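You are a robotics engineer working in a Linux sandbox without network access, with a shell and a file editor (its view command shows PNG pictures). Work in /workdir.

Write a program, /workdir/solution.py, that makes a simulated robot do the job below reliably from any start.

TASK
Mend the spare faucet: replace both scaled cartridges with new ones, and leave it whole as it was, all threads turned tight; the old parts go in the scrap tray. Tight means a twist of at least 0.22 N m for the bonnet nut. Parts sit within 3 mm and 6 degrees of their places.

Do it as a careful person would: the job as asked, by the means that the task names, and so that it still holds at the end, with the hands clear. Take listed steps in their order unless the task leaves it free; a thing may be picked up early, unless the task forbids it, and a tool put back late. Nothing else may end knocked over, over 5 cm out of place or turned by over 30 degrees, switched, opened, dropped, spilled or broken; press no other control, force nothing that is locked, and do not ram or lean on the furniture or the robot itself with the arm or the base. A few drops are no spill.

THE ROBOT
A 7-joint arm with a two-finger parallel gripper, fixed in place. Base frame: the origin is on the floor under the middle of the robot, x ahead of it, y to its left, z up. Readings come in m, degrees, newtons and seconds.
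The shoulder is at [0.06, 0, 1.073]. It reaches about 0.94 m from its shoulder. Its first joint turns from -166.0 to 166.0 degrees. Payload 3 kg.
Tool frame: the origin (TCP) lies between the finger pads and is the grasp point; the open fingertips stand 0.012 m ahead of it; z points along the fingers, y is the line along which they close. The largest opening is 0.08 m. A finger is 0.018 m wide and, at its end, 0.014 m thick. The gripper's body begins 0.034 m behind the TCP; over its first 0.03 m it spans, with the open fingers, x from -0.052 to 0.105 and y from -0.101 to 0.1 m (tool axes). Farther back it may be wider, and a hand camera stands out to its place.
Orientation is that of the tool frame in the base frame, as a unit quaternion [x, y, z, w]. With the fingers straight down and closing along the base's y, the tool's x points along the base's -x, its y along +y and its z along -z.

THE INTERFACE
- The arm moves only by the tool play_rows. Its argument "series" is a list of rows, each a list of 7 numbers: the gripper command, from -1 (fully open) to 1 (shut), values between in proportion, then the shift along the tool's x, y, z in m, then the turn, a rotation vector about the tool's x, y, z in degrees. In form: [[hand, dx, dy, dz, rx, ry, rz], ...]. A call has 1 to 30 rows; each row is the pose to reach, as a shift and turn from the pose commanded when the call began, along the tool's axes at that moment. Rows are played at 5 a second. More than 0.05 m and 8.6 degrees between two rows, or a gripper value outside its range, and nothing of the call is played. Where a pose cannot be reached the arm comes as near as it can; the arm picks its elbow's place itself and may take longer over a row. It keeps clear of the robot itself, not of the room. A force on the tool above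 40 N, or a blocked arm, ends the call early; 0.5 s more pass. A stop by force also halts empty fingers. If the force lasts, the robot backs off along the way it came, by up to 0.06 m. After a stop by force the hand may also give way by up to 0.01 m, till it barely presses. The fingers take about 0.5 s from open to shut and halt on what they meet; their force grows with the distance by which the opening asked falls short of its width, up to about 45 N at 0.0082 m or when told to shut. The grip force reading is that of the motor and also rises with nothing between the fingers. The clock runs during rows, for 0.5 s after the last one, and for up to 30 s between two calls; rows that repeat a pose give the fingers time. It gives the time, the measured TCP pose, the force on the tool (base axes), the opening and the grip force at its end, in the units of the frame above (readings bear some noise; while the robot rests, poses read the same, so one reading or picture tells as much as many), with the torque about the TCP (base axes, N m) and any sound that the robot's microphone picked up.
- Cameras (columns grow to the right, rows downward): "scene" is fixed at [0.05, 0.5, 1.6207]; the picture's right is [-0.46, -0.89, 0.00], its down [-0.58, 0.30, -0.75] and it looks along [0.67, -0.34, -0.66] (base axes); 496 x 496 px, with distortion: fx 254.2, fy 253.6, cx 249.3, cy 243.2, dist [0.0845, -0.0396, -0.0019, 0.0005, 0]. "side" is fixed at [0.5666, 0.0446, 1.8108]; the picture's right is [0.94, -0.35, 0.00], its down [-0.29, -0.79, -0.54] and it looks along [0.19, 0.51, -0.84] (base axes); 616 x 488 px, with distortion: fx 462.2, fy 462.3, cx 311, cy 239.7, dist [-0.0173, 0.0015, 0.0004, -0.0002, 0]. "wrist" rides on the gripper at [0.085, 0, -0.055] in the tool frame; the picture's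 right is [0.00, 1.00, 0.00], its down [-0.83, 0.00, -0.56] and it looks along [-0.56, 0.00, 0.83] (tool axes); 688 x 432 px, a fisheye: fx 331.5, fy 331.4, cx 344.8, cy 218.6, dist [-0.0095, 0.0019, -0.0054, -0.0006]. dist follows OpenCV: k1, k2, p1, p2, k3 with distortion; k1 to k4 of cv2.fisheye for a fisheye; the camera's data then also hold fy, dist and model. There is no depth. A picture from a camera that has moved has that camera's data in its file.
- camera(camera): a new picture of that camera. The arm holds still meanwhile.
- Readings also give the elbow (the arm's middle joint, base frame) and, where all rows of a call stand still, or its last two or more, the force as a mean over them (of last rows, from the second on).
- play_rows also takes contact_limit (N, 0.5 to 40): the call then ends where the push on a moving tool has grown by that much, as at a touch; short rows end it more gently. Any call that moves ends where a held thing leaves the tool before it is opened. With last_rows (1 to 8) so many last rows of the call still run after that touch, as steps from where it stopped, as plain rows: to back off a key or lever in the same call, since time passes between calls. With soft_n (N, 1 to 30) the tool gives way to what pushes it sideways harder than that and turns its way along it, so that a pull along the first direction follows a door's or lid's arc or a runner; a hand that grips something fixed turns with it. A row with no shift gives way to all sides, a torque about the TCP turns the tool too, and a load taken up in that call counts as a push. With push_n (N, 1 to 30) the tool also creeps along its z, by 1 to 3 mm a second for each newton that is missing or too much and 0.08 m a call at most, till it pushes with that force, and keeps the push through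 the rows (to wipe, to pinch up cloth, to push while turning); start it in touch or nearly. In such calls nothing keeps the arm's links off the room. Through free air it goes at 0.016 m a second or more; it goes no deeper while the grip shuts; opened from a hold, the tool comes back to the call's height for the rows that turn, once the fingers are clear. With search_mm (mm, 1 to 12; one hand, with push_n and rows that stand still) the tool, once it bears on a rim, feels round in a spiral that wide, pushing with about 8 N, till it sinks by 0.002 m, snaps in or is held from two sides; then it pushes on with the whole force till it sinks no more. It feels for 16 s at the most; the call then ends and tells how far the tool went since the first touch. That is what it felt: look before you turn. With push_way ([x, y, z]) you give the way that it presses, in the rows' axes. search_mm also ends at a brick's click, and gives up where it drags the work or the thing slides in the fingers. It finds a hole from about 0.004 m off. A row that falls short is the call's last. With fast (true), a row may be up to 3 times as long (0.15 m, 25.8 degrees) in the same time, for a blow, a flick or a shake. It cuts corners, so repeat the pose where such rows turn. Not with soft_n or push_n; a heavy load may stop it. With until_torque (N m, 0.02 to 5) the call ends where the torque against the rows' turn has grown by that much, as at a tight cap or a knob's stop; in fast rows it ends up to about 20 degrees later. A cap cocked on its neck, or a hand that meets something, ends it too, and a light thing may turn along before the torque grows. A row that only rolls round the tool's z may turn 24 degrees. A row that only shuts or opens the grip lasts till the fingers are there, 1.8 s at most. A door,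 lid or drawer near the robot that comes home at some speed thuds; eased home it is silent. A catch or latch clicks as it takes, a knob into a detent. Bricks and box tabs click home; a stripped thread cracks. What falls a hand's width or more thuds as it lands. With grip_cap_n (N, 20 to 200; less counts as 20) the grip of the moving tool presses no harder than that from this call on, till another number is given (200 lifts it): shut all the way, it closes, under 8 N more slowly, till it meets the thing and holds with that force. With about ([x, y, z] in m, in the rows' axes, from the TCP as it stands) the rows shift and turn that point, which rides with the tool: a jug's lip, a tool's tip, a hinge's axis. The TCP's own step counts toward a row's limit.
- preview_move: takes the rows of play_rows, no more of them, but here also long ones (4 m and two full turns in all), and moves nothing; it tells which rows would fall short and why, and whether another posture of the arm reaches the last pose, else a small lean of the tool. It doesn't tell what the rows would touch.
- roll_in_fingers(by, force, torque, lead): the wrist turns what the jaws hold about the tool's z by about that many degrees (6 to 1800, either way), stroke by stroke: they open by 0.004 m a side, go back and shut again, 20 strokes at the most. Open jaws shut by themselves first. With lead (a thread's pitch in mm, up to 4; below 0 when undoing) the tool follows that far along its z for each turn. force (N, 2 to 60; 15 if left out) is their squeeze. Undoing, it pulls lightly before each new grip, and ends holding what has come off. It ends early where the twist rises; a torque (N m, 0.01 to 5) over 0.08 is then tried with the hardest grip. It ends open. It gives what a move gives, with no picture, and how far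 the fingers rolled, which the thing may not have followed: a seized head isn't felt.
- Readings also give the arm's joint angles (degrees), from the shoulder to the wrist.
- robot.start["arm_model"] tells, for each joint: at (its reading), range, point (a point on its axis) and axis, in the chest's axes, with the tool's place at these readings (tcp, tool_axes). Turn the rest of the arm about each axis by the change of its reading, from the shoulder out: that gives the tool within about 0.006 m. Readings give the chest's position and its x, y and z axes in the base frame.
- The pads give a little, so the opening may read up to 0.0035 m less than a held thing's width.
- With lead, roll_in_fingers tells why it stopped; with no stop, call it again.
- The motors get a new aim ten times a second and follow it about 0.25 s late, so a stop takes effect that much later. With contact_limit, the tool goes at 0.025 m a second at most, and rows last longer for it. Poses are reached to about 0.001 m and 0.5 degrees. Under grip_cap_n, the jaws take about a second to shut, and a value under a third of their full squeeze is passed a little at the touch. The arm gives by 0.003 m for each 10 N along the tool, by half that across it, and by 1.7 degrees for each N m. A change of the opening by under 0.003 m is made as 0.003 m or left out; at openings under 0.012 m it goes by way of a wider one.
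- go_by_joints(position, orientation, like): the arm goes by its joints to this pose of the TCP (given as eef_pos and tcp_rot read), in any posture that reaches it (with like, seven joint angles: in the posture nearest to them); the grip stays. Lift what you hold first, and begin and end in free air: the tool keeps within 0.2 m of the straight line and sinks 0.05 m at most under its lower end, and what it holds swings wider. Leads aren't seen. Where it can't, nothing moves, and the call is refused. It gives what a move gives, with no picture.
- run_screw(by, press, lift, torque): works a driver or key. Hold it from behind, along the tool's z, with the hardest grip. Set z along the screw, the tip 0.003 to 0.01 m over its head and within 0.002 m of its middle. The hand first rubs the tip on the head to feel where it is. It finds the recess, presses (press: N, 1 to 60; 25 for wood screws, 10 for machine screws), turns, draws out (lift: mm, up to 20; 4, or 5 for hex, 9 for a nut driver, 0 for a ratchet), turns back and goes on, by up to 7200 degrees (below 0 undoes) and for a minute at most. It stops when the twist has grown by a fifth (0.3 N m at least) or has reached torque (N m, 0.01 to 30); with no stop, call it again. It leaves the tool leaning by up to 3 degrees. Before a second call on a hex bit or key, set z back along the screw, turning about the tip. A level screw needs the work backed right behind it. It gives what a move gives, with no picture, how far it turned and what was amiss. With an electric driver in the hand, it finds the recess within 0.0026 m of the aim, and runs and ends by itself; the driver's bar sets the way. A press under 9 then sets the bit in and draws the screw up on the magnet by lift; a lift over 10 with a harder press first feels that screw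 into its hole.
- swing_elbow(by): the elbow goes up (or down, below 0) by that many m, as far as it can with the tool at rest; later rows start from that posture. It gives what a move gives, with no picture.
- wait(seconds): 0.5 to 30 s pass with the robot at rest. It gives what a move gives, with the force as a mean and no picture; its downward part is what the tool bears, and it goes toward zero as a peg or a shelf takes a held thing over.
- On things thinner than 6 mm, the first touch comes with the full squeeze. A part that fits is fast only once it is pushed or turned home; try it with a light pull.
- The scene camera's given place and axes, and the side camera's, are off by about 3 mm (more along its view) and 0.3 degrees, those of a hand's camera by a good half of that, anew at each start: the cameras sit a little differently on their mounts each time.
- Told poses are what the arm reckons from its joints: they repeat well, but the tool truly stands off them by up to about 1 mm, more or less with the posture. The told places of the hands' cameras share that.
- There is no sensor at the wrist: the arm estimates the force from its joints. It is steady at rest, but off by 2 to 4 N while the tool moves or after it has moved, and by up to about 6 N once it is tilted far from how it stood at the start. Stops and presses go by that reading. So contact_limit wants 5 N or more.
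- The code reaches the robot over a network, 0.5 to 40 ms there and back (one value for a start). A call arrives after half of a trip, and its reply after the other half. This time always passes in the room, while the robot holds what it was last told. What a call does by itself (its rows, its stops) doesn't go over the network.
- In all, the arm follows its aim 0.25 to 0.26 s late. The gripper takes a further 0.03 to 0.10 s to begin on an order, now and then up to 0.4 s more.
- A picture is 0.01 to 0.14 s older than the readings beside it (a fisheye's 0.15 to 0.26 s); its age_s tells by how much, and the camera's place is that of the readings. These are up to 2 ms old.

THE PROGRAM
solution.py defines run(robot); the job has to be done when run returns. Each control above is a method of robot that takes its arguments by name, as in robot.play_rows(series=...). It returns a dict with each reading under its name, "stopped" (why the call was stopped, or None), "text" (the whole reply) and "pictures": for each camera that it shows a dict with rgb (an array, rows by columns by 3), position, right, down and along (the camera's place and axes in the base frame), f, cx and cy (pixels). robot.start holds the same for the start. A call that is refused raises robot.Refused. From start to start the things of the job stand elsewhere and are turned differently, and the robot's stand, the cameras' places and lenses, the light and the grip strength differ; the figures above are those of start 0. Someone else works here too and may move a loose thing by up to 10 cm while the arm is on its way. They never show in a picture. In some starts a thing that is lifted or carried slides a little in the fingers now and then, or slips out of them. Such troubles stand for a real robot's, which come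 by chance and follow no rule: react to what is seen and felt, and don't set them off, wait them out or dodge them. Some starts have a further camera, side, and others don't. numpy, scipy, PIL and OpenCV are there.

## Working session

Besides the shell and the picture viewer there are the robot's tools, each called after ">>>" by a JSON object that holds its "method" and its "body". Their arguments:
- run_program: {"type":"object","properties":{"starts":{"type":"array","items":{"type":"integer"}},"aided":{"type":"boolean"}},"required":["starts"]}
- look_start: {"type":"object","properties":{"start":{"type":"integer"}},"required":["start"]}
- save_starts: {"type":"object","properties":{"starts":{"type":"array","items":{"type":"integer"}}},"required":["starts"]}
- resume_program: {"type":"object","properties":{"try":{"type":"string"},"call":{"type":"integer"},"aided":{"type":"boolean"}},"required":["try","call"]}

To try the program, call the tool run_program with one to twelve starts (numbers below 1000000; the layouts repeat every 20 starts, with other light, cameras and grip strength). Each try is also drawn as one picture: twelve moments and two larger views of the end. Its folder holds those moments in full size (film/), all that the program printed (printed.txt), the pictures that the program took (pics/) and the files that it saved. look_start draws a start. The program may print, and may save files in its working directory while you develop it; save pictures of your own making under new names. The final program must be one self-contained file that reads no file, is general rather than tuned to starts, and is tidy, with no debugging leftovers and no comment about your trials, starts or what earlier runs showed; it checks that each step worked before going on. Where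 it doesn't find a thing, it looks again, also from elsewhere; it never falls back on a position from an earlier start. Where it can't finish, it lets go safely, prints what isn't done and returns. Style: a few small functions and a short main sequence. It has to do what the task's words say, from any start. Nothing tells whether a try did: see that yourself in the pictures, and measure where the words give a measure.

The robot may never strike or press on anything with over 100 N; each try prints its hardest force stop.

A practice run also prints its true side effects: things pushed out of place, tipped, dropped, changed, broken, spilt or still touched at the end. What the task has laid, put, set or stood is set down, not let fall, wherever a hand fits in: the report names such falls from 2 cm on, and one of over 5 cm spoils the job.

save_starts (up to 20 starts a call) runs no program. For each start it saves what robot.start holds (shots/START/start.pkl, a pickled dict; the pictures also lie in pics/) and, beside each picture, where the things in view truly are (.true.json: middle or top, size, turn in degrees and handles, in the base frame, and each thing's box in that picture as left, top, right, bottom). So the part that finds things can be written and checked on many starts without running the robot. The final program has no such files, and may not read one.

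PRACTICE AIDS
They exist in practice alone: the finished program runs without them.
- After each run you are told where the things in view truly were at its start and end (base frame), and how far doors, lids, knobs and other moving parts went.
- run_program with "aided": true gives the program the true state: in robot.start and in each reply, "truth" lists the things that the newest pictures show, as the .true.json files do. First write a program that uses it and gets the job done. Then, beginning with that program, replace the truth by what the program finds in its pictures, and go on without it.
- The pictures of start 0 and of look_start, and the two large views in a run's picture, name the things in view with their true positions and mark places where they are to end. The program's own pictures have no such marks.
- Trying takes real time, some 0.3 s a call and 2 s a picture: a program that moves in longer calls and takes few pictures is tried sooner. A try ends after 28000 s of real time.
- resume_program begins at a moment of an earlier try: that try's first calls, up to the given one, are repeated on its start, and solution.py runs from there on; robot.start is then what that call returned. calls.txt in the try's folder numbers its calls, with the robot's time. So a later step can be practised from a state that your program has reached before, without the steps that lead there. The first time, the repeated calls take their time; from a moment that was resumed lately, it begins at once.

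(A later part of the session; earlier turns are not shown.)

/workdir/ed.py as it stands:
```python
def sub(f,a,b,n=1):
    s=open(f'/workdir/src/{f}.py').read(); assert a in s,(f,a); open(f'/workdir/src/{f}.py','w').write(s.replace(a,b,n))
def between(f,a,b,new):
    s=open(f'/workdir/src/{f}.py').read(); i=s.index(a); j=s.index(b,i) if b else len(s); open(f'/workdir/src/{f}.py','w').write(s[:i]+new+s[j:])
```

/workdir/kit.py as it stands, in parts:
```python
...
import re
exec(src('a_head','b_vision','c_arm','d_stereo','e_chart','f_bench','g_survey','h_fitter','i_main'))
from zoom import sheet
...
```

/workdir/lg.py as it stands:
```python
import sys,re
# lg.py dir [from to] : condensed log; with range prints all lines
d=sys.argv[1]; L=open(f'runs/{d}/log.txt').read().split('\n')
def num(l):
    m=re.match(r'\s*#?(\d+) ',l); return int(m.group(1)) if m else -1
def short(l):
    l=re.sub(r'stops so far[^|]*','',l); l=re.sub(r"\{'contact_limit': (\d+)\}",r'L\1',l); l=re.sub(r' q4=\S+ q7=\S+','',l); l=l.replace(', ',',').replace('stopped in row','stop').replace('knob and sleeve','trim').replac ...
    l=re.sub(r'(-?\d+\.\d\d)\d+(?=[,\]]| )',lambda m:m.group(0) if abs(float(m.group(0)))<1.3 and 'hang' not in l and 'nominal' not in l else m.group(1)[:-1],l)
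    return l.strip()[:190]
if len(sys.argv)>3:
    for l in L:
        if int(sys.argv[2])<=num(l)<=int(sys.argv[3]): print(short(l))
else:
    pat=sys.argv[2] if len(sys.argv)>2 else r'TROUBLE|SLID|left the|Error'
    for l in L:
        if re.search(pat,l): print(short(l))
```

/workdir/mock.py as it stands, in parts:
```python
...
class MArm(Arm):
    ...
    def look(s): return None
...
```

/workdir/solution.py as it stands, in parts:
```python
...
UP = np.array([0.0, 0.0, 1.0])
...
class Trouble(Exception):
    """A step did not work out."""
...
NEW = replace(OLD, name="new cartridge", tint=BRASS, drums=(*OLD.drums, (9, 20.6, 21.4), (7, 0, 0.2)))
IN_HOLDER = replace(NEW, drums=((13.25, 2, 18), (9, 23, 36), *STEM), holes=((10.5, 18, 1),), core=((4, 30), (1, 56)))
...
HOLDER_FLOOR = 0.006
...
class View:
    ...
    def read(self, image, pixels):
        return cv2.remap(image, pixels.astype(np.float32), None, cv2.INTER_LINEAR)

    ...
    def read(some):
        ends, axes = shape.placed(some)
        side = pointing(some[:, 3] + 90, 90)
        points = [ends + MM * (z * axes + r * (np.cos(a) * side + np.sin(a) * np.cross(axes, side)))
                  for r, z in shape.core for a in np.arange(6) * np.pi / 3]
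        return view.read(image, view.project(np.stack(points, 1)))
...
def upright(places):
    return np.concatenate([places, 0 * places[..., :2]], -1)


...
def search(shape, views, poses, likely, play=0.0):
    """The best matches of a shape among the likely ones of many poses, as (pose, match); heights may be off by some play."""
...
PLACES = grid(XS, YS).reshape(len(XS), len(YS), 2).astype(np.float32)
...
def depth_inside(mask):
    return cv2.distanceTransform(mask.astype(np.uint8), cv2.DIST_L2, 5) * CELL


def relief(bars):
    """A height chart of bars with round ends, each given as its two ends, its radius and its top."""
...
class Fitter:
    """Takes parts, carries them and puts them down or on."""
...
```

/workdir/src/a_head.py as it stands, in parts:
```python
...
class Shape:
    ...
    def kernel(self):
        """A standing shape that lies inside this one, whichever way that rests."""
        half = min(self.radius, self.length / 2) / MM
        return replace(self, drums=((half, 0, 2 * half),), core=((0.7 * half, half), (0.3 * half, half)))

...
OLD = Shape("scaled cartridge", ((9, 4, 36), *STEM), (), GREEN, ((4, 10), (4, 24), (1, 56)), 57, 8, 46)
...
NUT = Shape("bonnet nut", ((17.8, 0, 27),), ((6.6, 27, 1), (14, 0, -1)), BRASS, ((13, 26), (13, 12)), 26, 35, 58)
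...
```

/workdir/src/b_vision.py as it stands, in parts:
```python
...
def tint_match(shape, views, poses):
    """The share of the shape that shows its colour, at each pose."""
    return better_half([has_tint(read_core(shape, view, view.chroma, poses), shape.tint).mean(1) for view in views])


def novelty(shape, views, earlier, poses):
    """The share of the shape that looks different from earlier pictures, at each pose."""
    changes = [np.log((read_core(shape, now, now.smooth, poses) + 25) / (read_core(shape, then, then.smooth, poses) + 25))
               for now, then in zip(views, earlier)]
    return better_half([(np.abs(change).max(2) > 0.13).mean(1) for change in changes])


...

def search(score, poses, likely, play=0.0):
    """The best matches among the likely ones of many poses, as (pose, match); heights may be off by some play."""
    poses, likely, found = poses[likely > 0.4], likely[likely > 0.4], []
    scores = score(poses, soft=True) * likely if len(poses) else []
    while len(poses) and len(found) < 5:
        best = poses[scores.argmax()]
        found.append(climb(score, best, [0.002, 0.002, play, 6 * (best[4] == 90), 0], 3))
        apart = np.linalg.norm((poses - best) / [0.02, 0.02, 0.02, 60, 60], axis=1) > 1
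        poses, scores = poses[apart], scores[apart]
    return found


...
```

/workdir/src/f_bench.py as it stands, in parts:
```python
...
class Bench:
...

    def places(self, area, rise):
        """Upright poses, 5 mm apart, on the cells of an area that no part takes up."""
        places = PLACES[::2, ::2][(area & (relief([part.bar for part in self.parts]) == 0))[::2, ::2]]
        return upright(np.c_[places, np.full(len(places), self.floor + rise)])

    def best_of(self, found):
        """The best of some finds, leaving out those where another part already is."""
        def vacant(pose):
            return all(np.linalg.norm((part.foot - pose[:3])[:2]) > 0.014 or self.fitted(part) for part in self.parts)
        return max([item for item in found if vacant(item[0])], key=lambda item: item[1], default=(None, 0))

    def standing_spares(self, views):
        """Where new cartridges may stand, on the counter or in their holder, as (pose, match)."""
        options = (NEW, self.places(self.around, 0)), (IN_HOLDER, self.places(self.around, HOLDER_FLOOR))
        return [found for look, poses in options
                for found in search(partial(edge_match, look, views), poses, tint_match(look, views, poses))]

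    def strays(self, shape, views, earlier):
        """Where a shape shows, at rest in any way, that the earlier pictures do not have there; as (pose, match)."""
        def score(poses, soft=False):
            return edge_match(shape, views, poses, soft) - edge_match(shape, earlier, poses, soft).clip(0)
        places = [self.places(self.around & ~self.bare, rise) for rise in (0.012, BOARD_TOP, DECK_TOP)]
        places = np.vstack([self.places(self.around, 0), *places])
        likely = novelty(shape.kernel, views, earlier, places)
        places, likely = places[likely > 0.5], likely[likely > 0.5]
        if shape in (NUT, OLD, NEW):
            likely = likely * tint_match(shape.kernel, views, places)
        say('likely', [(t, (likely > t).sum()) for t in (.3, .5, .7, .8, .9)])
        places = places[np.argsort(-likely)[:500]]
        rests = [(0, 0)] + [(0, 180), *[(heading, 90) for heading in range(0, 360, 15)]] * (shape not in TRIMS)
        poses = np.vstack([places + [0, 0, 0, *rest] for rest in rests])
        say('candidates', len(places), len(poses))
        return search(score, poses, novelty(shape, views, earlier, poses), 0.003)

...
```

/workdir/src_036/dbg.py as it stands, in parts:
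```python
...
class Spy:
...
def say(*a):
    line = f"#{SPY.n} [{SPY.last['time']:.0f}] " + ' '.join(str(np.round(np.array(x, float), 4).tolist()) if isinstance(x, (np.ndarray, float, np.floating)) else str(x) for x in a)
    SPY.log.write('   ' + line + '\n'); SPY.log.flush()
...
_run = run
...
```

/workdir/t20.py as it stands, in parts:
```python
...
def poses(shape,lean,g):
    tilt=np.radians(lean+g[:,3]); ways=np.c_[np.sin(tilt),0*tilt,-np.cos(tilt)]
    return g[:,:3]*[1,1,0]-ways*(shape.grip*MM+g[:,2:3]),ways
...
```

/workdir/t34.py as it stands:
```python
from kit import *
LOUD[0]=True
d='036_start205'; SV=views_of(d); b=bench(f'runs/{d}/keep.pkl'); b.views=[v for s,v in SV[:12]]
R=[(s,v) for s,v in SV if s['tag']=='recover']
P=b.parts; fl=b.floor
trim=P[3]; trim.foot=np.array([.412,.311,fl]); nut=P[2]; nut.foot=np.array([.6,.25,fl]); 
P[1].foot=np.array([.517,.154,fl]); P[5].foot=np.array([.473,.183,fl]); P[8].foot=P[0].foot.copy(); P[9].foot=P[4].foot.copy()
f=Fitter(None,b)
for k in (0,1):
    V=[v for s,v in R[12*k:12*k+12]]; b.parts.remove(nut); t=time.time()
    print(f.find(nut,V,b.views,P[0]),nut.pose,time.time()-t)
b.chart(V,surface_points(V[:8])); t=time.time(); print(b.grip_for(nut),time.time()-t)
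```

```bash
cd /workdir; python3 - <<'EOF'
from ed import *
between('f_bench','    def places(','    def best_of(','''    def places(self, shape, area, rise):
        """Upright poses, 5 mm apart, on the cells of an area where the parts leave room for a shape."""
        room = depth_inside(relief([part.bar for part in self.parts]) == 0) > shape.kernel.radius - 0.004
        places = PLACES[::2, ::2][(area & room)[::2, ::2]]
        return upright(np.c_[places, np.full(len(places), self.floor + rise)])

''')
sub('f_bench','(NEW, self.places(self.around, 0)), (IN_HOLDER, self.places(self.around, HOLDER_FLOOR))','(NEW, self.places(NEW, self.around, 0)), (IN_HOLDER, self.places(NEW, self.around, HOLDER_FLOOR))')
sub('f_bench','[self.places(self.around & ~self.bare, rise)','[self.places(shape, self.around & ~self.bare, rise)')
sub('f_bench','np.vstack([self.places(self.around, 0), *places])','np.vstack([self.places(shape, self.around, 0), *places])')
sub('f_bench','''        places = places[np.argsort(-likely)[:500]]
''','''        places = places[np.argsort(-likely)[:min(1500, (likely > 0.3).sum())]]
''')
sub('f_bench','''        say('candidates', len(places), len(poses))
''','')
EOF
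sed -n '/def strays/,/def look_of/p' src/f_bench.py
cat > src/x_drop.py <<'EOF'


# ---- practice only: let each part fall once, on one side
class Dropper(Spy):
    def __init__(s, robot):
        Spy.__init__(s, robot)
        s.rng = np.random.default_rng(int(np.asarray(robot.start['pictures']['scene']['rgb']).sum()))
        pick = lambda *a: a[s.rng.integers(len(a))]
        s.pending = DROPS(pick)
    def play_rows(s, **kw):
        rows = kw['series']; tag = next((t for t in s.pending if re.search(t, s.tag)), None)
        if tag and len(kw) == 1 and len(rows) >= 7 and rows[0][0] == 1 and np.linalg.norm(rows[-1][1:3]) > 0.04 and s.last['grip_width'] > 0.004:
            s.pending.remove(tag); k = int(s.rng.integers(2, len(rows) - 1)); g = max(1 - (s.last['grip_width'] + 0.012) / 0.04, -1)
            rows = rows[:k] + [[g, *rows[k][1:]]] * 3 + [[1, *rows[k][1:]]] * 3
            r = dict(Spy.play_rows(s, series=rows)); r['text'] += ' left the tool'; say('DROPPED', tag, r['eef_pos']); return r
        return Spy.play_rows(s, **kw)
import re
DROPS = lambda pick: [pick('set .* sleeve', 'offer .* sleeve'), pick('set bonnet', 'offer bonnet'), 'tray', 'offer new']
Spy0, _mend, _shift = Spy, mend, Fitter.shift
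def shift_on(self, part, put, valve):
    try: _shift(self, part, put, valve); say('SHIFTED', part.shape.name, put.__name__)
    except Trouble as t:
        say('GAVE UP', part.shape.name, put.__name__)
        if part.shape is NEW or put.__name__ in ('screw_on', 'push_on'): raise
Fitter.shift = shift_on
def mend(fitter, valve):
    _mend(fitter, valve); fitter.arm.look(); raise Trouble('one side is enough')
def run(robot):
    global SPY
    SPY = Dropper(robot); SPY.log = open('log.txt', 'w'); t0 = _time.process_time()
    try: _run(SPY)
    except Exception: print(traceback.format_exc()[-420:]); SPY.log.write(traceback.format_exc())
    SPY.log.close(); pickle.dump(globals().get('KEEP'), open('keep.pkl', 'wb')); pickle.dump(SPY.shots, open('shots.pkl', 'wb')); print('cpu', round(_time.process_time() - t0))
EOF
cat > md.sh <<'EOF'
cd /workdir; cat src/[a-i]_*.py src/dbg.py src/x_drop.py | sed 's/for attempt in range(6)/for attempt in range(4)/; s/^\( *\)print(f"Trouble with.*/\1pass/' > solution.py; python3 -c "import ast;ast.parse(open('solution.py').read())"; wc -l solution.py
EOF
chmod +x md.sh; ./md.sh; timeout 500 python3 mock.py 0 11 13 2 | cut -c1-300
```

```text
    def strays(self, shape, views, earlier):
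        """Where a shape shows, at rest in any way, that the earlier pictures do not have there; as (pose, match)."""
        def score(poses, soft=False):
            return edge_match(shape, views, poses, soft) - edge_match(shape, earlier, poses, soft).clip(0)
        places = [self.places(shape, self.around & ~self.bare, rise) for rise in (0.012, BOARD_TOP, DECK_TOP)]
        places = np.vstack([self.places(shape, self.around, 0), *places])
        likely = novelty(shape.kernel, views, earlier, places)
        places, likely = places[likely > 0.5], likely[likely > 0.5]
        if shape in (NUT, OLD, NEW):
            likely = likely * tint_match(shape.kernel, views, places)
        say('likely', [(t, (likely > t).sum()) for t in (.3, .5, .7, .8, .9)])
        places = places[np.argsort(-likely)[:min(1500, (likely > 0.3).sum())]]
        rests = [(0, 0)] + [(0, 180), *[(heading, 90) for heading in range(0, 360, 15)]] * (shape not in TRIMS)
        poses = np.vstack([places + [0, 0, 0, *rest] for rest in rests])
        return search(score, poses, novelty(shape, views, earlier, poses), 0.003)

    def whereabouts(self, part, views, earlier, valve):
        """The pose and match of a missing part: where it was, on the valve, or anywhere else."""
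        shape = part.shape
        seats = np.r_[valve.foot[:2], self.floor + shape.seat * MM, 0, 0] + np.outer(np.arange(0, 0.025, 0.002), RISE)
        found = search(partial(edge_match, shape, views), seats, np.ones(len(seats)), 0.001)
        found += [fit(self.look_of(part), views, part.pose, 0.004)] * (len(self.stack(part.foot)) == 0)
        found += self.strays(shape, views, earlier)
        found += self.standing_spares(views) if shape is NEW else []
        if shape in TRIMS:
            found = [(pose, match) for pose, match in found if tint_match(shape, views, pose[None]) > 0.5]
        say('found', shape.name, *[np.r_[pose, match] for pose, match in sorted(found, key=lambda item: -item[1])[:4]])
        return self.best_of(found)

    def look_of(self, part):
1579 solution.py
0 81s new [ 0.648 0.632 0.923 47.066 -20. ] 5 part [0.648 0.632 0.866 0. 0. ] | spot new [ 0.502 0.325 0.859 77.066 -20. ] room 5 tilt 0 | new [ 0.701 0.651 0.923 195.443 55. ] 3 part [0.701 0.651 0.866 0. 0. ] | hazard 0.064 | spot new [ 0.51 0.543 0.859 180.443 55. ] room 5 tilt 0 | hazard 0.098 |
11 77s hazard 0.034 | new [ 0.694 0.66 0.923 201.151 50. ] 4 part [0.694 0.66 0.866 0. 0. ] | spot new [ 0.51 0.543 0.86 171.151 50. ] room 5 tilt 0 | new [ 0.51 0.543 0.917 66.151 0. ] 4 part [ 0.51 0.543 0.86 171.151 0. ] | hazard 0.041 | new [ 0.53 0.648 0.917 54.046 -5. ] 5 part [0.53 0.648 0.86
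13 66s new [ 0.572 0.649 0.917 51.73 -10. ] 5 part [0.572 0.649 0.86 0. 0. ] | spot new [ 0.51 0.535 0.86 -23.27 -10. ] room 5 tilt 0 | new [ 0.631 0.695 0.923 -94.406 60. ] 5 part [0.631 0.695 0.866 0. 0. ] | spot new [ 0.502 0.663 0.86 -49.406 60. ] room 3 tilt 0 | new [ 0.502 0.663 0.917 -9.406 0
2 67s hazard 0.109 | hazard 0.133 | new [ 0.351 0.663 0.917 66.303 0. ] 5 part [0.351 0.663 0.86 0. 0. ] | hazard 0.135 | hazard 0.116 | new [ 0.58 0.725 0.917 59.35 -30. ] 4 part [0.58 0.725 0.86 0. 0. ]
```

```bash
cd /workdir; python3 - <<'EOF'
from ed import *
between('f_bench','''        likely = novelty(shape.kernel, views, earlier, places)''','''        rests = [''','''        places = likeliest(places, novelty(shape.kernel, views, earlier, places), 0.5, 8000 if shape in (NUT, OLD, NEW) else 1500)
        if shape in (NUT, OLD, NEW):
            places = likeliest(places, tint_match(shape.kernel, views, places), 0.4, 1500)
''')
sub('b_vision','def search(','''def likeliest(poses, likely, least, most):
    """At most so many of the poses that are likely enough, and at least one."""
    return poses[np.argsort(-likely)[:np.clip((likely > least).sum(), 1, most)]]


def search(''')
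EOF
python3 t34.py; ./md.sh
```

```text
    found bonnet nut [  0.629   0.379   0.859 308.25   90.      0.638] [  0.626   0.38    0.862 129.75   90.      0.532] [ 0.628  0.378  0.86  36.    90.     0.42 ] [  0.63    0.378   0.858 210.     90.      0.403]
True [  0.629   0.379   0.86  308.25   90.   ] 15.391510963439941
    found bonnet nut [  0.626   0.38    0.863 309.75   90.      0.67 ] [  0.628   0.379   0.86  309.25   90.      0.661] [  0.626   0.38    0.862 129.     90.      0.55 ] [ 0.628  0.378  0.859 28.5   90.     0.429]
True [  0.626   0.38    0.86  309.75   90.   ] 16.340003490447998
(array([  0.623,   0.377,   0.878, 219.75 ,   0.   ]), np.int64(3)) 0.5897796154022217
1581 solution.py
```

>>> {"method": "run_program", "body": {"starts": [300,301,302,303,304,305,306,307,308,309,310,311], "aided": true}}

```text
start 300: the simulator could not run this start; take another

start 301: the simulator could not run this start; take another

start 302: the program ran to its end; ended at 1305 s after 381 calls; force stops 0; side effects: fc worn hot was dropped, not set down; picture: runs/037_start302/film.png
truly, at the start (base frame, m): spare faucet middle [0.458, 0.497, 0.919], turned -95.0 degrees; brass cartridge middle [0.58, 0.725, 0.894], turned 118.0 degrees; trim sleeve middle [0.495, 0.569, 0.928], turned -95.0 degrees; brass cartridge middle [0.351, 0.663, 0.894], turned 19.0 degrees; trim sleeve middle [0.481, 0.42, 0.928], turned -95.0 degrees; hot knob middle [0.495, 0.569, 0.968], turned -95.0 degrees; cold knob middle [0.481, 0.42, 0.968], turned -95.0 degrees; scrap tray top [0.478, 0.272, 0.864], turned -92.0 degrees; scrap tray middle [0.478, 0.272, 0.872], turned -92.0 degrees; salt crock middle [0.668, 0.285, 0.898], turned -90.0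 degrees; glass blending bowl middle [0.662, 0.422, 0.885], turned -90.0 degrees
truly, at the end (base frame, m): spare faucet middle [0.458, 0.497, 0.919], turned -95.0 degrees; brass cartridge middle [0.58, 0.725, 0.894], turned 118.0 degrees; trim sleeve middle [0.368, 0.732, 0.882], turned -96.0 degrees; brass cartridge middle [0.426, 0.608, 0.884], turned 71.0 degrees; trim sleeve middle [0.481, 0.419, 0.928], turned -95.0 degrees; bonnet nut middle [0.385, 0.694, 0.873], turned 77.0 degrees; hot knob middle [0.368, 0.732, 0.921], turned -95.0 degrees; cold knob middle [0.481, 0.42, 0.968], turned -95.0 degrees; scaled cartridge middle [0.489, 0.452, 0.915], turned -103.0 degrees; scrap tray top [0.478, 0.272, 0.864], turned -92.0 degrees; scrap tray middle [0.478, 0.272, 0.872], turned -92.0 degrees; glass blending bowl middle [0.662, 0.422, 0.885], turned -90.0 degrees; vitamin tablet middle [0.626, 0.624, 0.867], turned -90.0 degrees; cartridge holder middle [0.505, 0.695, 0.871], turned -90.0 degrees; tablet press lever middle [0.793, 0.53, 1.017], turned to 95.0 degrees (shut 0.0, open 95.0); vitamin tablet middle [0.626, 0.652, 0.867], turned -90.0 degrees
truly, parts that move: tablet press lever turns from 0 (shut) to 95 (open) degrees: 95 at the start, 95 to 95 on the way, 95 at the end; saturday morning lid turns from 0 (shut) to 110 (open) degrees: -0 at the start, -0 to -0 on the way, -0 at the end; top right bench drawer slides from 0 (shut) to 359 (open) mm: 0 at the start, 0 to 0 on the way, 0 at the end; friday morning lid turns from 0 (shut) to 110 (open) degrees: -0 at the start, -0 to -0 on the way, -0 at the end; thursday morning lid turns from 0 (shut) to 110 (open) degrees: -0 at the start, -0 to -0 on the way, -0 at the end; wednesday morning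 lid turns from 0 (shut) to 110 (open) degrees: -0 at the start, -0 to -0 on the way, -0 at the end
Not mended: the cold and the hot side, because the new cartridge could not be dealt with.
cpu 712

start 303: the program ran to its end; ended at 1350 s after 403 calls; force stops 0; side effects: fc nut hot on the floor; fc worn hot was dropped, not set down; picture: runs/037_start303/film.png
truly, at the start (base frame, m): spare faucet middle [0.478, 0.494, 0.919], turned -93.0 degrees; brass cartridge middle [0.408, 0.665, 0.894], turned -14.0 degrees; trim sleeve middle [0.512, 0.568, 0.928], turned -93.0 degrees; brass cartridge middle [0.624, 0.601, 0.894], turned -172.0 degrees; trim sleeve middle [0.504, 0.418, 0.928], turned -93.0 degrees; hot knob middle [0.512, 0.568, 0.968], turned -93.0 degrees; cold knob middle [0.504, 0.418, 0.968], turned -93.0 degrees; scrap tray top [0.467, 0.284, 0.864], turned -93.0 degrees; scrap tray middle [0.467, 0.284, 0.872], turned -93.0 degrees
truly, at the end (base frame, m): spare faucet middle [0.479, 0.494, 0.919], turned -93.0 degrees; brass cartridge middle [0.408, 0.665, 0.894], turned -14.0 degrees; trim sleeve middle [0.622, 0.417, 0.882], turned 28.0 degrees; brass cartridge middle [0.513, 0.568, 0.94], turned -169.0 degrees; trim sleeve middle [0.504, 0.418, 0.928], turned -93.0 degrees; hot knob middle [0.622, 0.416, 0.921], turned 27.0 degrees; cold knob middle [0.504, 0.418, 0.968], turned -93.0 degrees; scaled cartridge middle [0.588, 0.428, 0.869], turned 3.0 degrees; scrap tray top [0.467, 0.284, 0.864], turned -93.0 degrees; scrap tray middle [0.467, 0.284, 0.872], turned -93.0 degrees; glass blending bowl middle [0.712, 0.422, 0.885], turned -90.0 degrees; cartridge holder middle [0.555, 0.695, 0.871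], turned -90.0 degrees; vitamin tablet middle [0.676, 0.624, 0.867], turned -90.0 degrees; vitamin tablet middle [0.676, 0.652, 0.867], turned -90.0 degrees; calcium tablet middle [0.704, 0.624, 0.867], turned -90.0 degrees; tablet press lever middle [0.843, 0.53, 1.017], turned to 95.0 degrees (shut 0.0, open 95.0)
truly, parts that move: saturday morning lid turns from 0 (shut) to 110 (open) degrees: -0 at the start, -0 to -0 on the way, -0 at the end; tablet press lever turns from 0 (shut) to 95 (open) degrees: 95 at the start, 95 to 95 on the way, 95 at the end; top right bench drawer slides from 0 (shut) to 359 (open) mm: 0 at the start, 0 to 0 on the way, 0 at the end; friday morning lid turns from 0 (shut) to 110 (open) degrees: -0 at the start, -0 to -0 on the way, -0 at the end
Not mended: the cold and the hot side, because the bonnet nut could not be dealt with.
cpu 660

start 304: the program did not end by itself; ended at 81 s after 42 calls; force stops 0; side effects: fc sleeve hot is still touched; picture: runs/037_start304/film.png
truly, at the start (base frame, m): spare faucet middle [0.448, 0.453, 0.919], turned -86.0 degrees; brass cartridge middle [0.597, 0.581, 0.894], turned 54.0 degrees; trim sleeve middle [0.472, 0.53, 0.928], turned -86.0 degrees; brass cartridge middle [0.591, 0.5, 0.894], turned -52.0 degrees; trim sleeve middle [0.484, 0.381, 0.928], turned -86.0 degrees; hot knob middle [0.472, 0.53, 0.968], turned -86.0 degrees; cold knob middle [0.484, 0.381, 0.968], turned -86.0 degrees; scrap tray top [0.528, 0.232, 0.864], turned -85.0 degrees; scrap tray middle [0.528, 0.232, 0.872], turned -85.0 degrees; salt crock middle [0.718, 0.235, 0.898], turned -90.0 degrees; glass blending bowl middle [0.712, 0.372, 0.885], turned -90.0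 degrees
truly, at the end (base frame, m): spare faucet middle [0.448, 0.453, 0.919], turned -86.0 degrees; brass cartridge middle [0.597, 0.581, 0.894], turned 54.0 degrees; trim sleeve middle [0.472, 0.53, 1.01], turned -85.0 degrees; brass cartridge middle [0.591, 0.5, 0.894], turned -52.0 degrees; trim sleeve middle [0.484, 0.381, 0.928], turned -86.0 degrees; bonnet nut middle [0.472, 0.53, 0.931], turned -86.0 degrees; hot knob middle [0.472, 0.53, 1.049], turned -85.0 degrees; cold knob middle [0.484, 0.381, 0.968], turned -86.0 degrees; scaled cartridge middle [0.472, 0.53, 0.94], turned -86.0 degrees; scrap tray top [0.528, 0.232, 0.864], turned -85.0 degrees; cartridge holder middle [0.555, 0.645, 0.871], turned -90.0 degrees; vitamin tablet middle [0.676, 0.574, 0.867], turned -90.0 degrees; vitamin tablet middle [0.676, 0.602, 0.867], turned -90.0 degrees; vitamin tablet middle [0.676, 0.63, 0.867], turned -90.0 degrees; tablet dish middle [0.69, 0.6, 0.868], turned -90.0 degrees; calcium tablet middle [0.704, 0.574, 0.867], turned -90.0 degrees
truly, parts that move: top right bench drawer slides from 0 (shut) to 359 (open) mm: 0 at the start, 0 to 0 on the way, 0 at the end

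start 305: the simulator could not run this start; take another

start 306: the simulator could not run this start; take another

start 307: the program ran to its end; ended at 1690 s after 576 calls; force stops 0; side effects: none; picture: runs/037_start307/film.png
truly, at the start (base frame, m): spare faucet middle [0.557, 0.305, 0.919], turned -96.0 degrees; brass cartridge middle [0.502, 0.469, 0.894], turned 90.0 degrees; trim sleeve middle [0.594, 0.377, 0.928], turned -96.0 degrees; brass cartridge middle [0.705, 0.179, 0.894], turned -73.0 degrees; trim sleeve middle [0.579, 0.227, 0.928], turned -96.0 degrees; hot knob middle [0.594, 0.377, 0.968], turned -96.0 degrees; cold knob middle [0.579, 0.227, 0.968], turned -96.0 degrees; scrap tray top [0.626, 0.087, 0.864], turned -86.0 degrees; scrap tray middle [0.626, 0.087, 0.872], turned -86.0 degrees; salt crock middle [0.818, 0.085, 0.898], turned -90.0 degrees; glass blending bowl middle [0.812, 0.222, 0.885], turned -90.0 degrees
truly, at the end (base frame, m): spare faucet middle [0.557, 0.305, 0.919], turned -96.0 degrees; brass cartridge middle [0.595, 0.377, 0.94], turned 90.0 degrees; trim sleeve middle [0.712, 0.384, 0.882], turned -97.0 degrees; brass cartridge middle [0.705, 0.179, 0.894], turned -73.0 degrees; trim sleeve middle [0.579, 0.228, 0.928], turned -96.0 degrees; bonnet nut middle [0.605, 0.535, 0.876], turned -21.0 degrees; hot knob middle [0.713, 0.384, 0.921], turned -97.0 degrees; cold knob middle [0.579, 0.228, 0.968], turned -96.0 degrees; scaled cartridge middle [0.705, 0.27, 0.869], turned 25.0 degrees; scrap tray top [0.626, 0.087, 0.864], turned -86.0 degrees; scrap tray middle [0.626, 0.087, 0.872], turned -86.0 degrees; cartridge holder middle [0.655, 0.495, 0.871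], turned -90.0 degrees; glass blending bowl middle [0.827, 0.217, 0.885], turned -93.0 degrees; vitamin tablet middle [0.776, 0.424, 0.867], turned -90.0 degrees; vitamin tablet middle [0.776, 0.452, 0.867], turned -90.0 degrees; calcium tablet middle [0.804, 0.424, 0.867], turned -90.0 degrees
truly, parts that move: saturday morning lid turns from 0 (shut) to 110 (open) degrees: -0 at the start, -0 to -0 on the way, -0 at the end; friday morning lid turns from 0 (shut) to 110 (open) degrees: -0 at the start, -0 to -0 on the way, -0 at the end; thursday morning lid turns from 0 (shut) to 110 (open) degrees: -0 at the start, -0 to -0 on the way, -0 at the end; top right bench drawer slides from 0 (shut) to 359 (open) mm: 0 at the start, 0 to 0 on the way, 0 at the end; mirror dimmer turns from 0 (shut) to 120 (open) degrees: 0 at the start, 0 to 0 on the way, 0 at the end
Not mended: the cold and the hot side, because the bonnet nut could not be dealt with.
cpu 676

start 308: the simulator could not run this start; take another

start 309: the simulator could not run this start; take another

start 310: the program ran to its end; ended at 1727 s after 559 calls; force stops 0; side effects: none; picture: runs/037_start310/film.png
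truly, at the start (base frame, m): spare faucet middle [0.563, 0.466, 0.919], turned -93.0 degrees; brass cartridge middle [0.705, 0.362, 0.894], turned -147.0 degrees; trim sleeve middle [0.597, 0.539, 0.928], turned -93.0 degrees; brass cartridge middle [0.683, 0.527, 0.894], turned -95.0 degrees; trim sleeve middle [0.589, 0.389, 0.928], turned -93.0 degrees; hot knob middle [0.598, 0.539, 0.968], turned -93.0 degrees; cold knob middle [0.589, 0.389, 0.968], turned -93.0 degrees; scrap tray top [0.651, 0.235, 0.864], turned -97.0 degrees
truly, at the end (base frame, m): spare faucet middle [0.564, 0.466, 0.919], turned -93.0 degrees; brass cartridge middle [0.705, 0.362, 0.894], turned -147.0 degrees; trim sleeve middle [0.605, 0.533, 0.956], turned -27.0 degrees; brass cartridge middle [0.598, 0.539, 0.94], turned -92.0 degrees; trim sleeve middle [0.589, 0.389, 0.928], turned -93.0 degrees; bonnet nut middle [0.598, 0.539, 0.931], turned -13.0 degrees; hot knob middle [0.729, 0.447, 0.88], turned 21.0 degrees; cold knob middle [0.589, 0.389, 0.968], turned -93.0 degrees; scrap tray top [0.651, 0.235, 0.864], turned -97.0 degrees; cartridge holder middle [0.655, 0.645, 0.871], turned -90.0 degrees; vitamin tablet middle [0.776, 0.574, 0.867], turned -90.0 degrees; vitamin tablet middle [0.776, 0.602, 0.867], turned -90.0 degrees; vitamin tablet middle [0.776, 0.63, 0.867], turned -90.0 degrees; tablet dish middle [0.79, 0.6, 0.868], turned -90.0 degrees; calcium tablet middle [0.804, 0.574, 0.867], turned -90.0 degrees; calcium tablet middle [0.804, 0.602, 0.867], turned -90.0 degrees
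truly, parts that move: saturday morning lid turns from 0 (shut) to 110 (open) degrees: -0 at the start, -0 to -0 on the way, -0 at the end; top right bench drawer slides from 0 (shut) to 359 (open) mm: 0 at the start, 0 to 0 on the way, 0 at the end; friday morning lid turns from 0 (shut) to 110 (open) degrees: -0 at the start, -0 to -0 on the way, -0 at the end; thursday morning lid turns from 0 (shut) to 110 (open) degrees: -0 at the start, -0 to -0 on the way, -0 at the end; wednesday morning lid turns from 0 (shut) to 110 (open) degrees: -0 at the start, -0 to -0 on the way, -0 at the end
Not mended: the cold and the hot side, because the hot knob and sleeve could not be dealt with.
cpu 621

start 311: the program ran to its end; ended at 1537 s after 469 calls; force stops 0; side effects: fc worn hot was dropped, not set down; picture: runs/037_start311/film.png
truly, at the start (base frame, m): spare faucet middle [0.593, 0.445, 0.919], turned -94.0 degrees; brass cartridge middle [0.53, 0.648, 0.894], turned -114.0 degrees; trim sleeve middle [0.628, 0.518, 0.928], turned -94.0 degrees; brass cartridge middle [0.694, 0.66, 0.9], turned -111.0 degrees; trim sleeve middle [0.618, 0.368, 0.928], turned -94.0 degrees; hot knob middle [0.628, 0.518, 0.968], turned -94.0 degrees; cold knob middle [0.618, 0.368, 0.968], turned -94.0 degrees; scrap tray top [0.574, 0.223, 0.864], turned -89.0 degrees; scrap tray middle [0.574, 0.223, 0.872], turned -89.0 degrees
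truly, at the end (base frame, m): spare faucet middle [0.594, 0.444, 0.919], turned -93.0 degrees; brass cartridge middle [0.53, 0.648, 0.894], turned -114.0 degrees; trim sleeve middle [0.513, 0.365, 0.882], turned -93.0 degrees; brass cartridge middle [0.607, 0.589, 0.894], turned -143.0 degrees; trim sleeve middle [0.619, 0.368, 0.928], turned -93.0 degrees; hot knob middle [0.513, 0.362, 0.921], turned -94.0 degrees; cold knob middle [0.619, 0.367, 0.968], turned -93.0 degrees; scaled cartridge middle [0.696, 0.362, 0.869], turned -165.0 degrees; scrap tray top [0.574, 0.223, 0.864], turned -89.0 degrees; cartridge holder middle [0.667, 0.67, 0.871], turned -111.0 degrees; vitamin tablet middle [0.776, 0.574, 0.867], turned -90.0 degrees; vitamin tablet middle [0.776, 0.602, 0.867], turned -90.0 degrees; vitamin tablet middle [0.776, 0.63, 0.867], turned -90.0 degrees; tablet dish middle [0.79, 0.6, 0.868], turned -90.0 degrees; saturday morning lid middle [0.773, 0.701, 0.884], turned to -0.0 degrees (shut 0.0, open 110.0); calcium tablet middle [0.804, 0.574, 0.867], turned -90.0 degrees
truly, parts that move: tablet press lever turns from 0 (shut) to 95 (open) degrees: 95 at the start, 95 to 95 on the way, 95 at the end; saturday morning lid turns from 0 (shut) to 110 (open) degrees: -0 at the start, -0 to -0 on the way, -0 at the end; top right bench drawer slides from 0 (shut) to 359 (open) mm: 0 at the start, 0 to 0 on the way, 0 at the end; friday morning lid turns from 0 (shut) to 110 (open) degrees: -0 at the start, -0 to -0 on the way, -0 at the end; thursday morning lid turns from 0 (shut) to 110 (open) degrees: -0 at the start, -0 to -0 on the way, -0 at the end
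Not mended: the cold and the hot side, because the new cartridge could not be dealt with.
cpu 577
```

```bash
cd /workdir; for d in runs/037*; do echo $d $(ls $d | tr '\n' ' ') $(wc -l < $d/log.txt 2>/dev/null) $(stat -c %y $d | cut -c12-19); done; cat runs/037_start304/printed.txt | tail -5; tail -3 runs/037_start304/log.txt | cut -c1-200; dmesg 2>/dev/null | tail -5; free -m; df -h /workdir | tail -1; cat /sys/fs/cgroup/memory.events 2>/dev/null
```

```text
runs/037_start300 log.txt pics printed.txt solution.py 136 11:19:32
runs/037_start301 log.txt pics printed.txt solution.py 145 11:19:37
runs/037_start302 calls.txt film film.png keep.pkl log.txt pics printed.txt shots.pkl solution.py 308 12:30:05
runs/037_start303 calls.txt film film.png keep.pkl log.txt pics printed.txt shots.pkl solution.py 332 12:31:54
runs/037_start304 calls.txt film film.png log.txt pics printed.txt solution.py 35 11:28:37
runs/037_start305 log.txt pics printed.txt solution.py 55 11:19:09
runs/037_start306 log.txt pics printed.txt solution.py 109 11:20:05
runs/037_start307 calls.txt film film.png keep.pkl log.txt pics printed.txt shots.pkl solution.py 581 12:38:44
runs/037_start308 log.txt pics printed.txt solution.py 55 11:20:00
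runs/037_start309 log.txt pics printed.txt solution.py 54 11:20:03
runs/037_start310 calls.txt film film.png keep.pkl log.txt pics printed.txt shots.pkl solution.py 617 12:45:44
runs/037_start311 calls.txt film film.png keep.pkl log.txt pics printed.txt shots.pkl solution.py 480 12:36:53
41 [81.3] lift hot knob and sleeve n=6  p=[0.4718, 0.531, 1.0355] yaw=52.2 lean=0.2 F=[-0.7, 0.5, -2.3] Mz=-0.13 w=0.0461 gf=31.5 q4=91.6 q7=2.9 
   #42 [81] nominal [-0.5363, -0.0, 9.1006] -0.0504 ERR [0.1, 1.4, 1.0] tilt 0
   #42 [81] hang hot knob and sleeve [0.0, 0.0, 1.125, -0.25] 0.4562 0.4562
               total        used        free      shared  buff/cache   available
Mem:            3984         289        3757          13         121        3694
Swap:              0           0           0
/dev/vda        252G  3.3G   78G   4% /
```

```bash
cd /workdir; for s in 302 303 307; do echo == $s; python3 lg.py 037_start$s 'DROPPED|TROUBLE|SLID|Error|found|SHIFTED|GAVE|left the' | cut -c1-165 | head -48; done
```

```text
== 302
#48 [106] SHIFTED hot trim park
#91 [308] DROPPED set bonnet [0.3987,0.6094,1.0087]
#91 [308] TROUBLE set bonnet nut the part slipped out of the fingers
#118 [362] found bonnet nut [0.3847,0.6915,0.8645,0.0,180.0,0.5769] [0.3842,0.6927,0.866,0.0,0.0,0.3688] [0.3847,0.691,0.8577,108.0,90.0,0.326] [0.391,0.689,0.857,26
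#118 [362] TROUBLE grasp bonnet nut the hand has no room at the bonnet nut
#145 [538] found bonnet nut [0.3847,0.6917,0.8645,0.0,180.0,0.5629] [0.3849,0.6905,0.866,0.0,180.0,0.5586] [0.3912,0.687,0.8589,78.75,90.0,0.3888] [0.3847,0.693,0.86
#145 [538] TROUBLE grasp bonnet nut the hand has no room at the bonnet nut
#172 [629] found bonnet nut [0.3853,0.6902,0.866,0.0,180.0,0.5855] [0.3852,0.6907,0.8652,0.0,180.0,0.5833] [0.3887,0.686,0.8619,81.75,90.0,0.3769] [0.3845,0.6925,0.8
#172 [629] TROUBLE grasp bonnet nut the hand has no room at the bonnet nut
#172 [629] GAVE UP bonnet nut park
#188 [710] DROPPED tray [0.4878,0.4586,1.0608]
#188 [710] TROUBLE tray the part slipped out of the fingers
#215 [762] found scaled [0.4913,0.4515,0.9075,166.5,90.0,0.3375] [0.4685,0.4512,0.9052,79.5,90.0,0.3012] [0.5197,0.445,0.9067,348.0,90.0,0.1741] [0.48,0.461,0.8649,2
#215 [762] TROUBLE grasp scaled the hand has no room at the scaled
#242 [843] found scaled [0.492,0.4514,0.906,167.0,90.0,0.3609] [0.4918,0.4515,0.9067,166.5,90.0,0.3393] [0.4655,0.452,0.9052,77.25,90.0,0.2852] [0.4875,0.46,0.869,25
#242 [843] TROUBLE grasp scaled the hand has no room at the scaled
#269 [924] found scaled [0.4922,0.4513,0.906,166.75,90.0,0.3705] [0.4923,0.4512,0.9064,166.5,90.0,0.352] [0.4898,0.4598,0.8705,258.0,90.0,0.1703] [0.4795,0.4522,0.87
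#269 [924] TROUBLE grasp scaled the hand has no room at the scaled
#269 [924] GAVE UP scaled scrap
#280 [973] DROPPED offer new [0.4315,0.6089,0.9869]
#280 [973] TROUBLE offer new the part slipped out of the fingers
#307 [1032] found new [0.5125,0.563,0.89,263.25,90.0,0.1944] [0.4939,0.5702,0.9062,0.0,0.0,0.1817] [0.5195,0.5837,0.881,261.0,90.0,0.1785] [0.4005,0.7007,0.8701,-13.
#326 [1103] found new [0.5192,0.583,0.8821,261.0,90.0,0.2334] [0.5132,0.5632,0.887,259.5,90.0,0.2172] [0.4949,0.5702,0.9052,0.0,0.0,0.1916] [0.4232,0.6035,0.86,0.0,0
#326 [1103] TROUBLE grasp new the hand has no room at the new
#353 [1184] found new [0.5185,0.5833,0.8821,259.75,90.0,0.2339] [0.4065,0.6967,0.8727,352.5,90.0,0.1815] [0.5205,0.5832,0.8791,260.25,90.0,0.1757] [0.5057,0.5935,0.9
#353 [1184] TROUBLE grasp new the hand has no room at the new
#380 [1271] found new [0.5184,0.5829,0.8821,259.25,90.0,0.2063] [0.513,0.5612,0.8874,260.25,90.0,0.1951] [0.4063,0.697,0.8724,351.0,90.0,0.1775] [0.5035,0.5927,0.906
#380 [1271] TROUBLE grasp new the hand has no room at the new
#380 [1271] GAVE UP new push_on
== 303
#48 [120] SHIFTED hot trim park
#95 [312] DROPPED set bonnet [0.4568,0.6921,0.9204]
#95 [312] TROUBLE set bonnet nut the part slipped out of the fingers
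#122 [383] found bonnet nut [0.5335,0.5825,0.8577,267.0,90.0,0.2915] [0.5318,0.5822,0.8622,84.75,90.0,0.2421] [0.532,0.585,0.86,171.0,90.0,0.1835] [0.5363,0.578,0.85
#122 [383] TROUBLE grasp bonnet nut the hand has no room at the bonnet nut
#149 [549] found bonnet nut [0.5328,0.584,0.86,273.75,90.0,0.2598] [0.534,0.583,0.8634,267.0,90.0,0.2075] [0.532,0.5845,0.8622,87.0,90.0,0.1941] [0.5322,0.5847,0.860
#149 [549] TROUBLE grasp bonnet nut the hand has no room at the bonnet nut
#176 [630] found bonnet nut [0.5313,0.5804,0.86,272.75,90.0,0.2893] [0.5305,0.5812,0.8679,258.0,90.0,0.2045] [0.534,0.588,0.8559,87.75,90.0,0.1953] [0.5317,0.585,0.8
#176 [630] TROUBLE grasp bonnet nut the hand has no room at the bonnet nut
#176 [630] GAVE UP bonnet nut park
#190 [702] DROPPED tray [0.4926,0.4241,1.0604]
#190 [702] TROUBLE tray the part slipped out of the fingers
#217 [761] found scaled [0.5877,0.427,0.8634,93.0,90.0,0.2505] [0.594,0.3945,0.8577,276.75,90.0,0.2106] [0.5812,0.4328,0.9034,55.5,90.0,0.1276] [0.5922,0.4335,0.8525
#217 [761] TROUBLE grasp scaled the hand has no room at the scaled
#244 [848] found scaled [0.5889,0.4266,0.86,92.25,90.0,0.1921] [0.5955,0.395,0.8577,284.25,90.0,0.188] [0.5927,0.4245,0.8555,93.75,90.0,0.1837] [0.5812,0.4328,0.9026
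#267 [922] found scaled [0.588,0.4268,0.863,93.0,90.0,0.2371] [0.5889,0.4275,0.86,92.5,90.0,0.2114] [0.5963,0.3948,0.8559,283.5,90.0,0.1925] [0.5118,0.5674,0.9224,0.
#267 [922] TROUBLE grasp scaled the hand has no room at the scaled
#294 [1012] found scaled [0.5877,0.427,0.863,93.0,90.0,0.2366] [0.5887,0.4276,0.86,92.5,90.0,0.2175] [0.595,0.3948,0.8574,284.25,90.0,0.2103] [0.5885,0.4328,0.8517,2
#294 [1012] TROUBLE grasp scaled the hand has no room at the scaled
#294 [1012] GAVE UP scaled scrap
#321 [1099] SHIFTED new push_on
#321 [1099] TROUBLE grasp bonnet nut the hand has no room at the bonnet nut
#348 [1150] found bonnet nut [0.5316,0.5797,0.86,266.25,90.0,0.3082] [0.5333,0.5842,0.8589,78.75,90.0,0.2067] [0.5305,0.5825,0.8664,260.25,90.0,0.2044] [0.5139,0.568
#348 [1150] TROUBLE grasp bonnet nut the hand has no room at the bonnet nut
#375 [1237] found bonnet nut [0.5313,0.5795,0.86,266.5,90.0,0.3147] [0.5353,0.5837,0.8626,258.75,90.0,0.1881] [0.5353,0.5837,0.8626,78.75,90.0,0.1821] [0.5144,0.5681
#375 [1237] TROUBLE grasp bonnet nut the hand has no room at the bonnet nut
#402 [1317] found bonnet nut [0.5326,0.5797,0.86,272.25,90.0,0.3061] [0.5303,0.582,0.8664,82.5,90.0,0.2052] [0.5305,0.5827,0.866,261.0,90.0,0.1987] [0.5127,0.5679,0.
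#402 [1317] TROUBLE grasp bonnet nut the hand has no room at the bonnet nut
#402 [1317] GAVE UP bonnet nut screw_on
== 307
#47 [102] SHIFTED hot trim park
#93 [318] DROPPED set bonnet [0.5636,0.4822,0.9199]
#93 [318] TROUBLE set bonnet nut the part slipped out of the fingers
#120 [357] found bonnet nut [0.6038,0.5358,0.8656,0.0,180.0,0.4295] [0.6038,0.532,0.8607,39.0,90.0,0.3352] [0.6085,0.535,0.8592,0.0,0.0,0.3187] [0.6023,0.5333,0.8585
#120 [357] TROUBLE grasp bonnet nut the hand has no room at the bonnet nut
#147 [433] found bonnet nut [0.6036,0.5353,0.866,0.0,180.0,0.4369] [0.604,0.536,0.8645,0.0,180.0,0.4317] [0.605,0.532,0.8592,45.75,90.0,0.3538] [0.6068,0.5327,0.8581
#147 [433] TROUBLE grasp bonnet nut the hand has no room at the bonnet nut
#174 [637] found bonnet nut [0.6034,0.5354,0.866,0.0,180.0,0.4304] [0.6085,0.5395,0.8547,0.0,180.0,0.4259] [0.6048,0.5322,0.8589,47.25,90.0,0.3439] [0.6085,0.5355,0.
#174 [637] TROUBLE grasp bonnet nut the hand has no room at the bonnet nut
#174 [637] GAVE UP bonnet nut park
#191 [719] DROPPED tray [0.6295,0.0852,1.0061]
#191 [719] TROUBLE tray the part slipped out of the fingers
#218 [758] found scaled [0.6645,0.0838,0.8735,353.25,90.0,0.4475] [0.6645,0.0838,0.8735,353.25,90.0,0.4475] [0.6645,0.0838,0.8735,-6.75,90.0,0.4475] [0.6622,0.0857,0
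#263 [907] TROUBLE grasp scaled the fingers did not get down to the scaled
#290 [950] found scaled [0.7147,0.2586,0.86,-64.2,90.0,0.4223] [0.7145,0.2585,0.8604,295.5,90.0,0.4146] [0.7007,0.2845,0.8611,116.25,90.0,0.3106] [0.7182,0.2565,0.86
#349 [1121] TROUBLE grasp scaled the fingers did not get down to the scaled
#376 [1163] found scaled [0.7225,0.2527,0.8622,235.5,90.0,0.4154] [0.7243,0.2534,0.86,235.1,90.0,0.408] [0.7395,0.2775,0.8622,55.5,90.0,0.2688] [0.7198,0.2492,0.8645
#467 [1413] TROUBLE lift scaled the scaled does not come upright
#467 [1413] GAVE UP scaled scrap
#494 [1479] SHIFTED new push_on
#494 [1479] TROUBLE grasp bonnet nut the hand has no room at the bonnet nut
#521 [1517] found bonnet nut [0.6033,0.5351,0.866,0.0,180.0,0.4493] [0.6085,0.5393,0.8544,0.0,180.0,0.4334] [0.605,0.5325,0.8581,46.5,90.0,0.3391] [0.6058,0.5385,0.8
#521 [1517] TROUBLE grasp bonnet nut the hand has no room at the bonnet nut
#548 [1588] found bonnet nut [0.6033,0.535,0.866,0.0,180.0,0.4478] [0.6093,0.5385,0.8536,0.0,180.0,0.4227] [0.605,0.532,0.8589,46.5,90.0,0.3487] [0.6108,0.538,0.8551
#548 [1588] TROUBLE grasp bonnet nut the hand has no room at the bonnet nut
#575 [1656] found bonnet nut [0.6035,0.5353,0.866,0.0,180.0,0.4169] [0.6085,0.5395,0.8544,0.0,180.0,0.4044] [0.6045,0.533,0.8585,39.0,90.0,0.347] [0.606,0.5323,0.858
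#575 [1656] TROUBLE grasp bonnet nut the hand has no room at the bonnet nut
#575 [1656] GAVE UP bonnet nut screw_on
```

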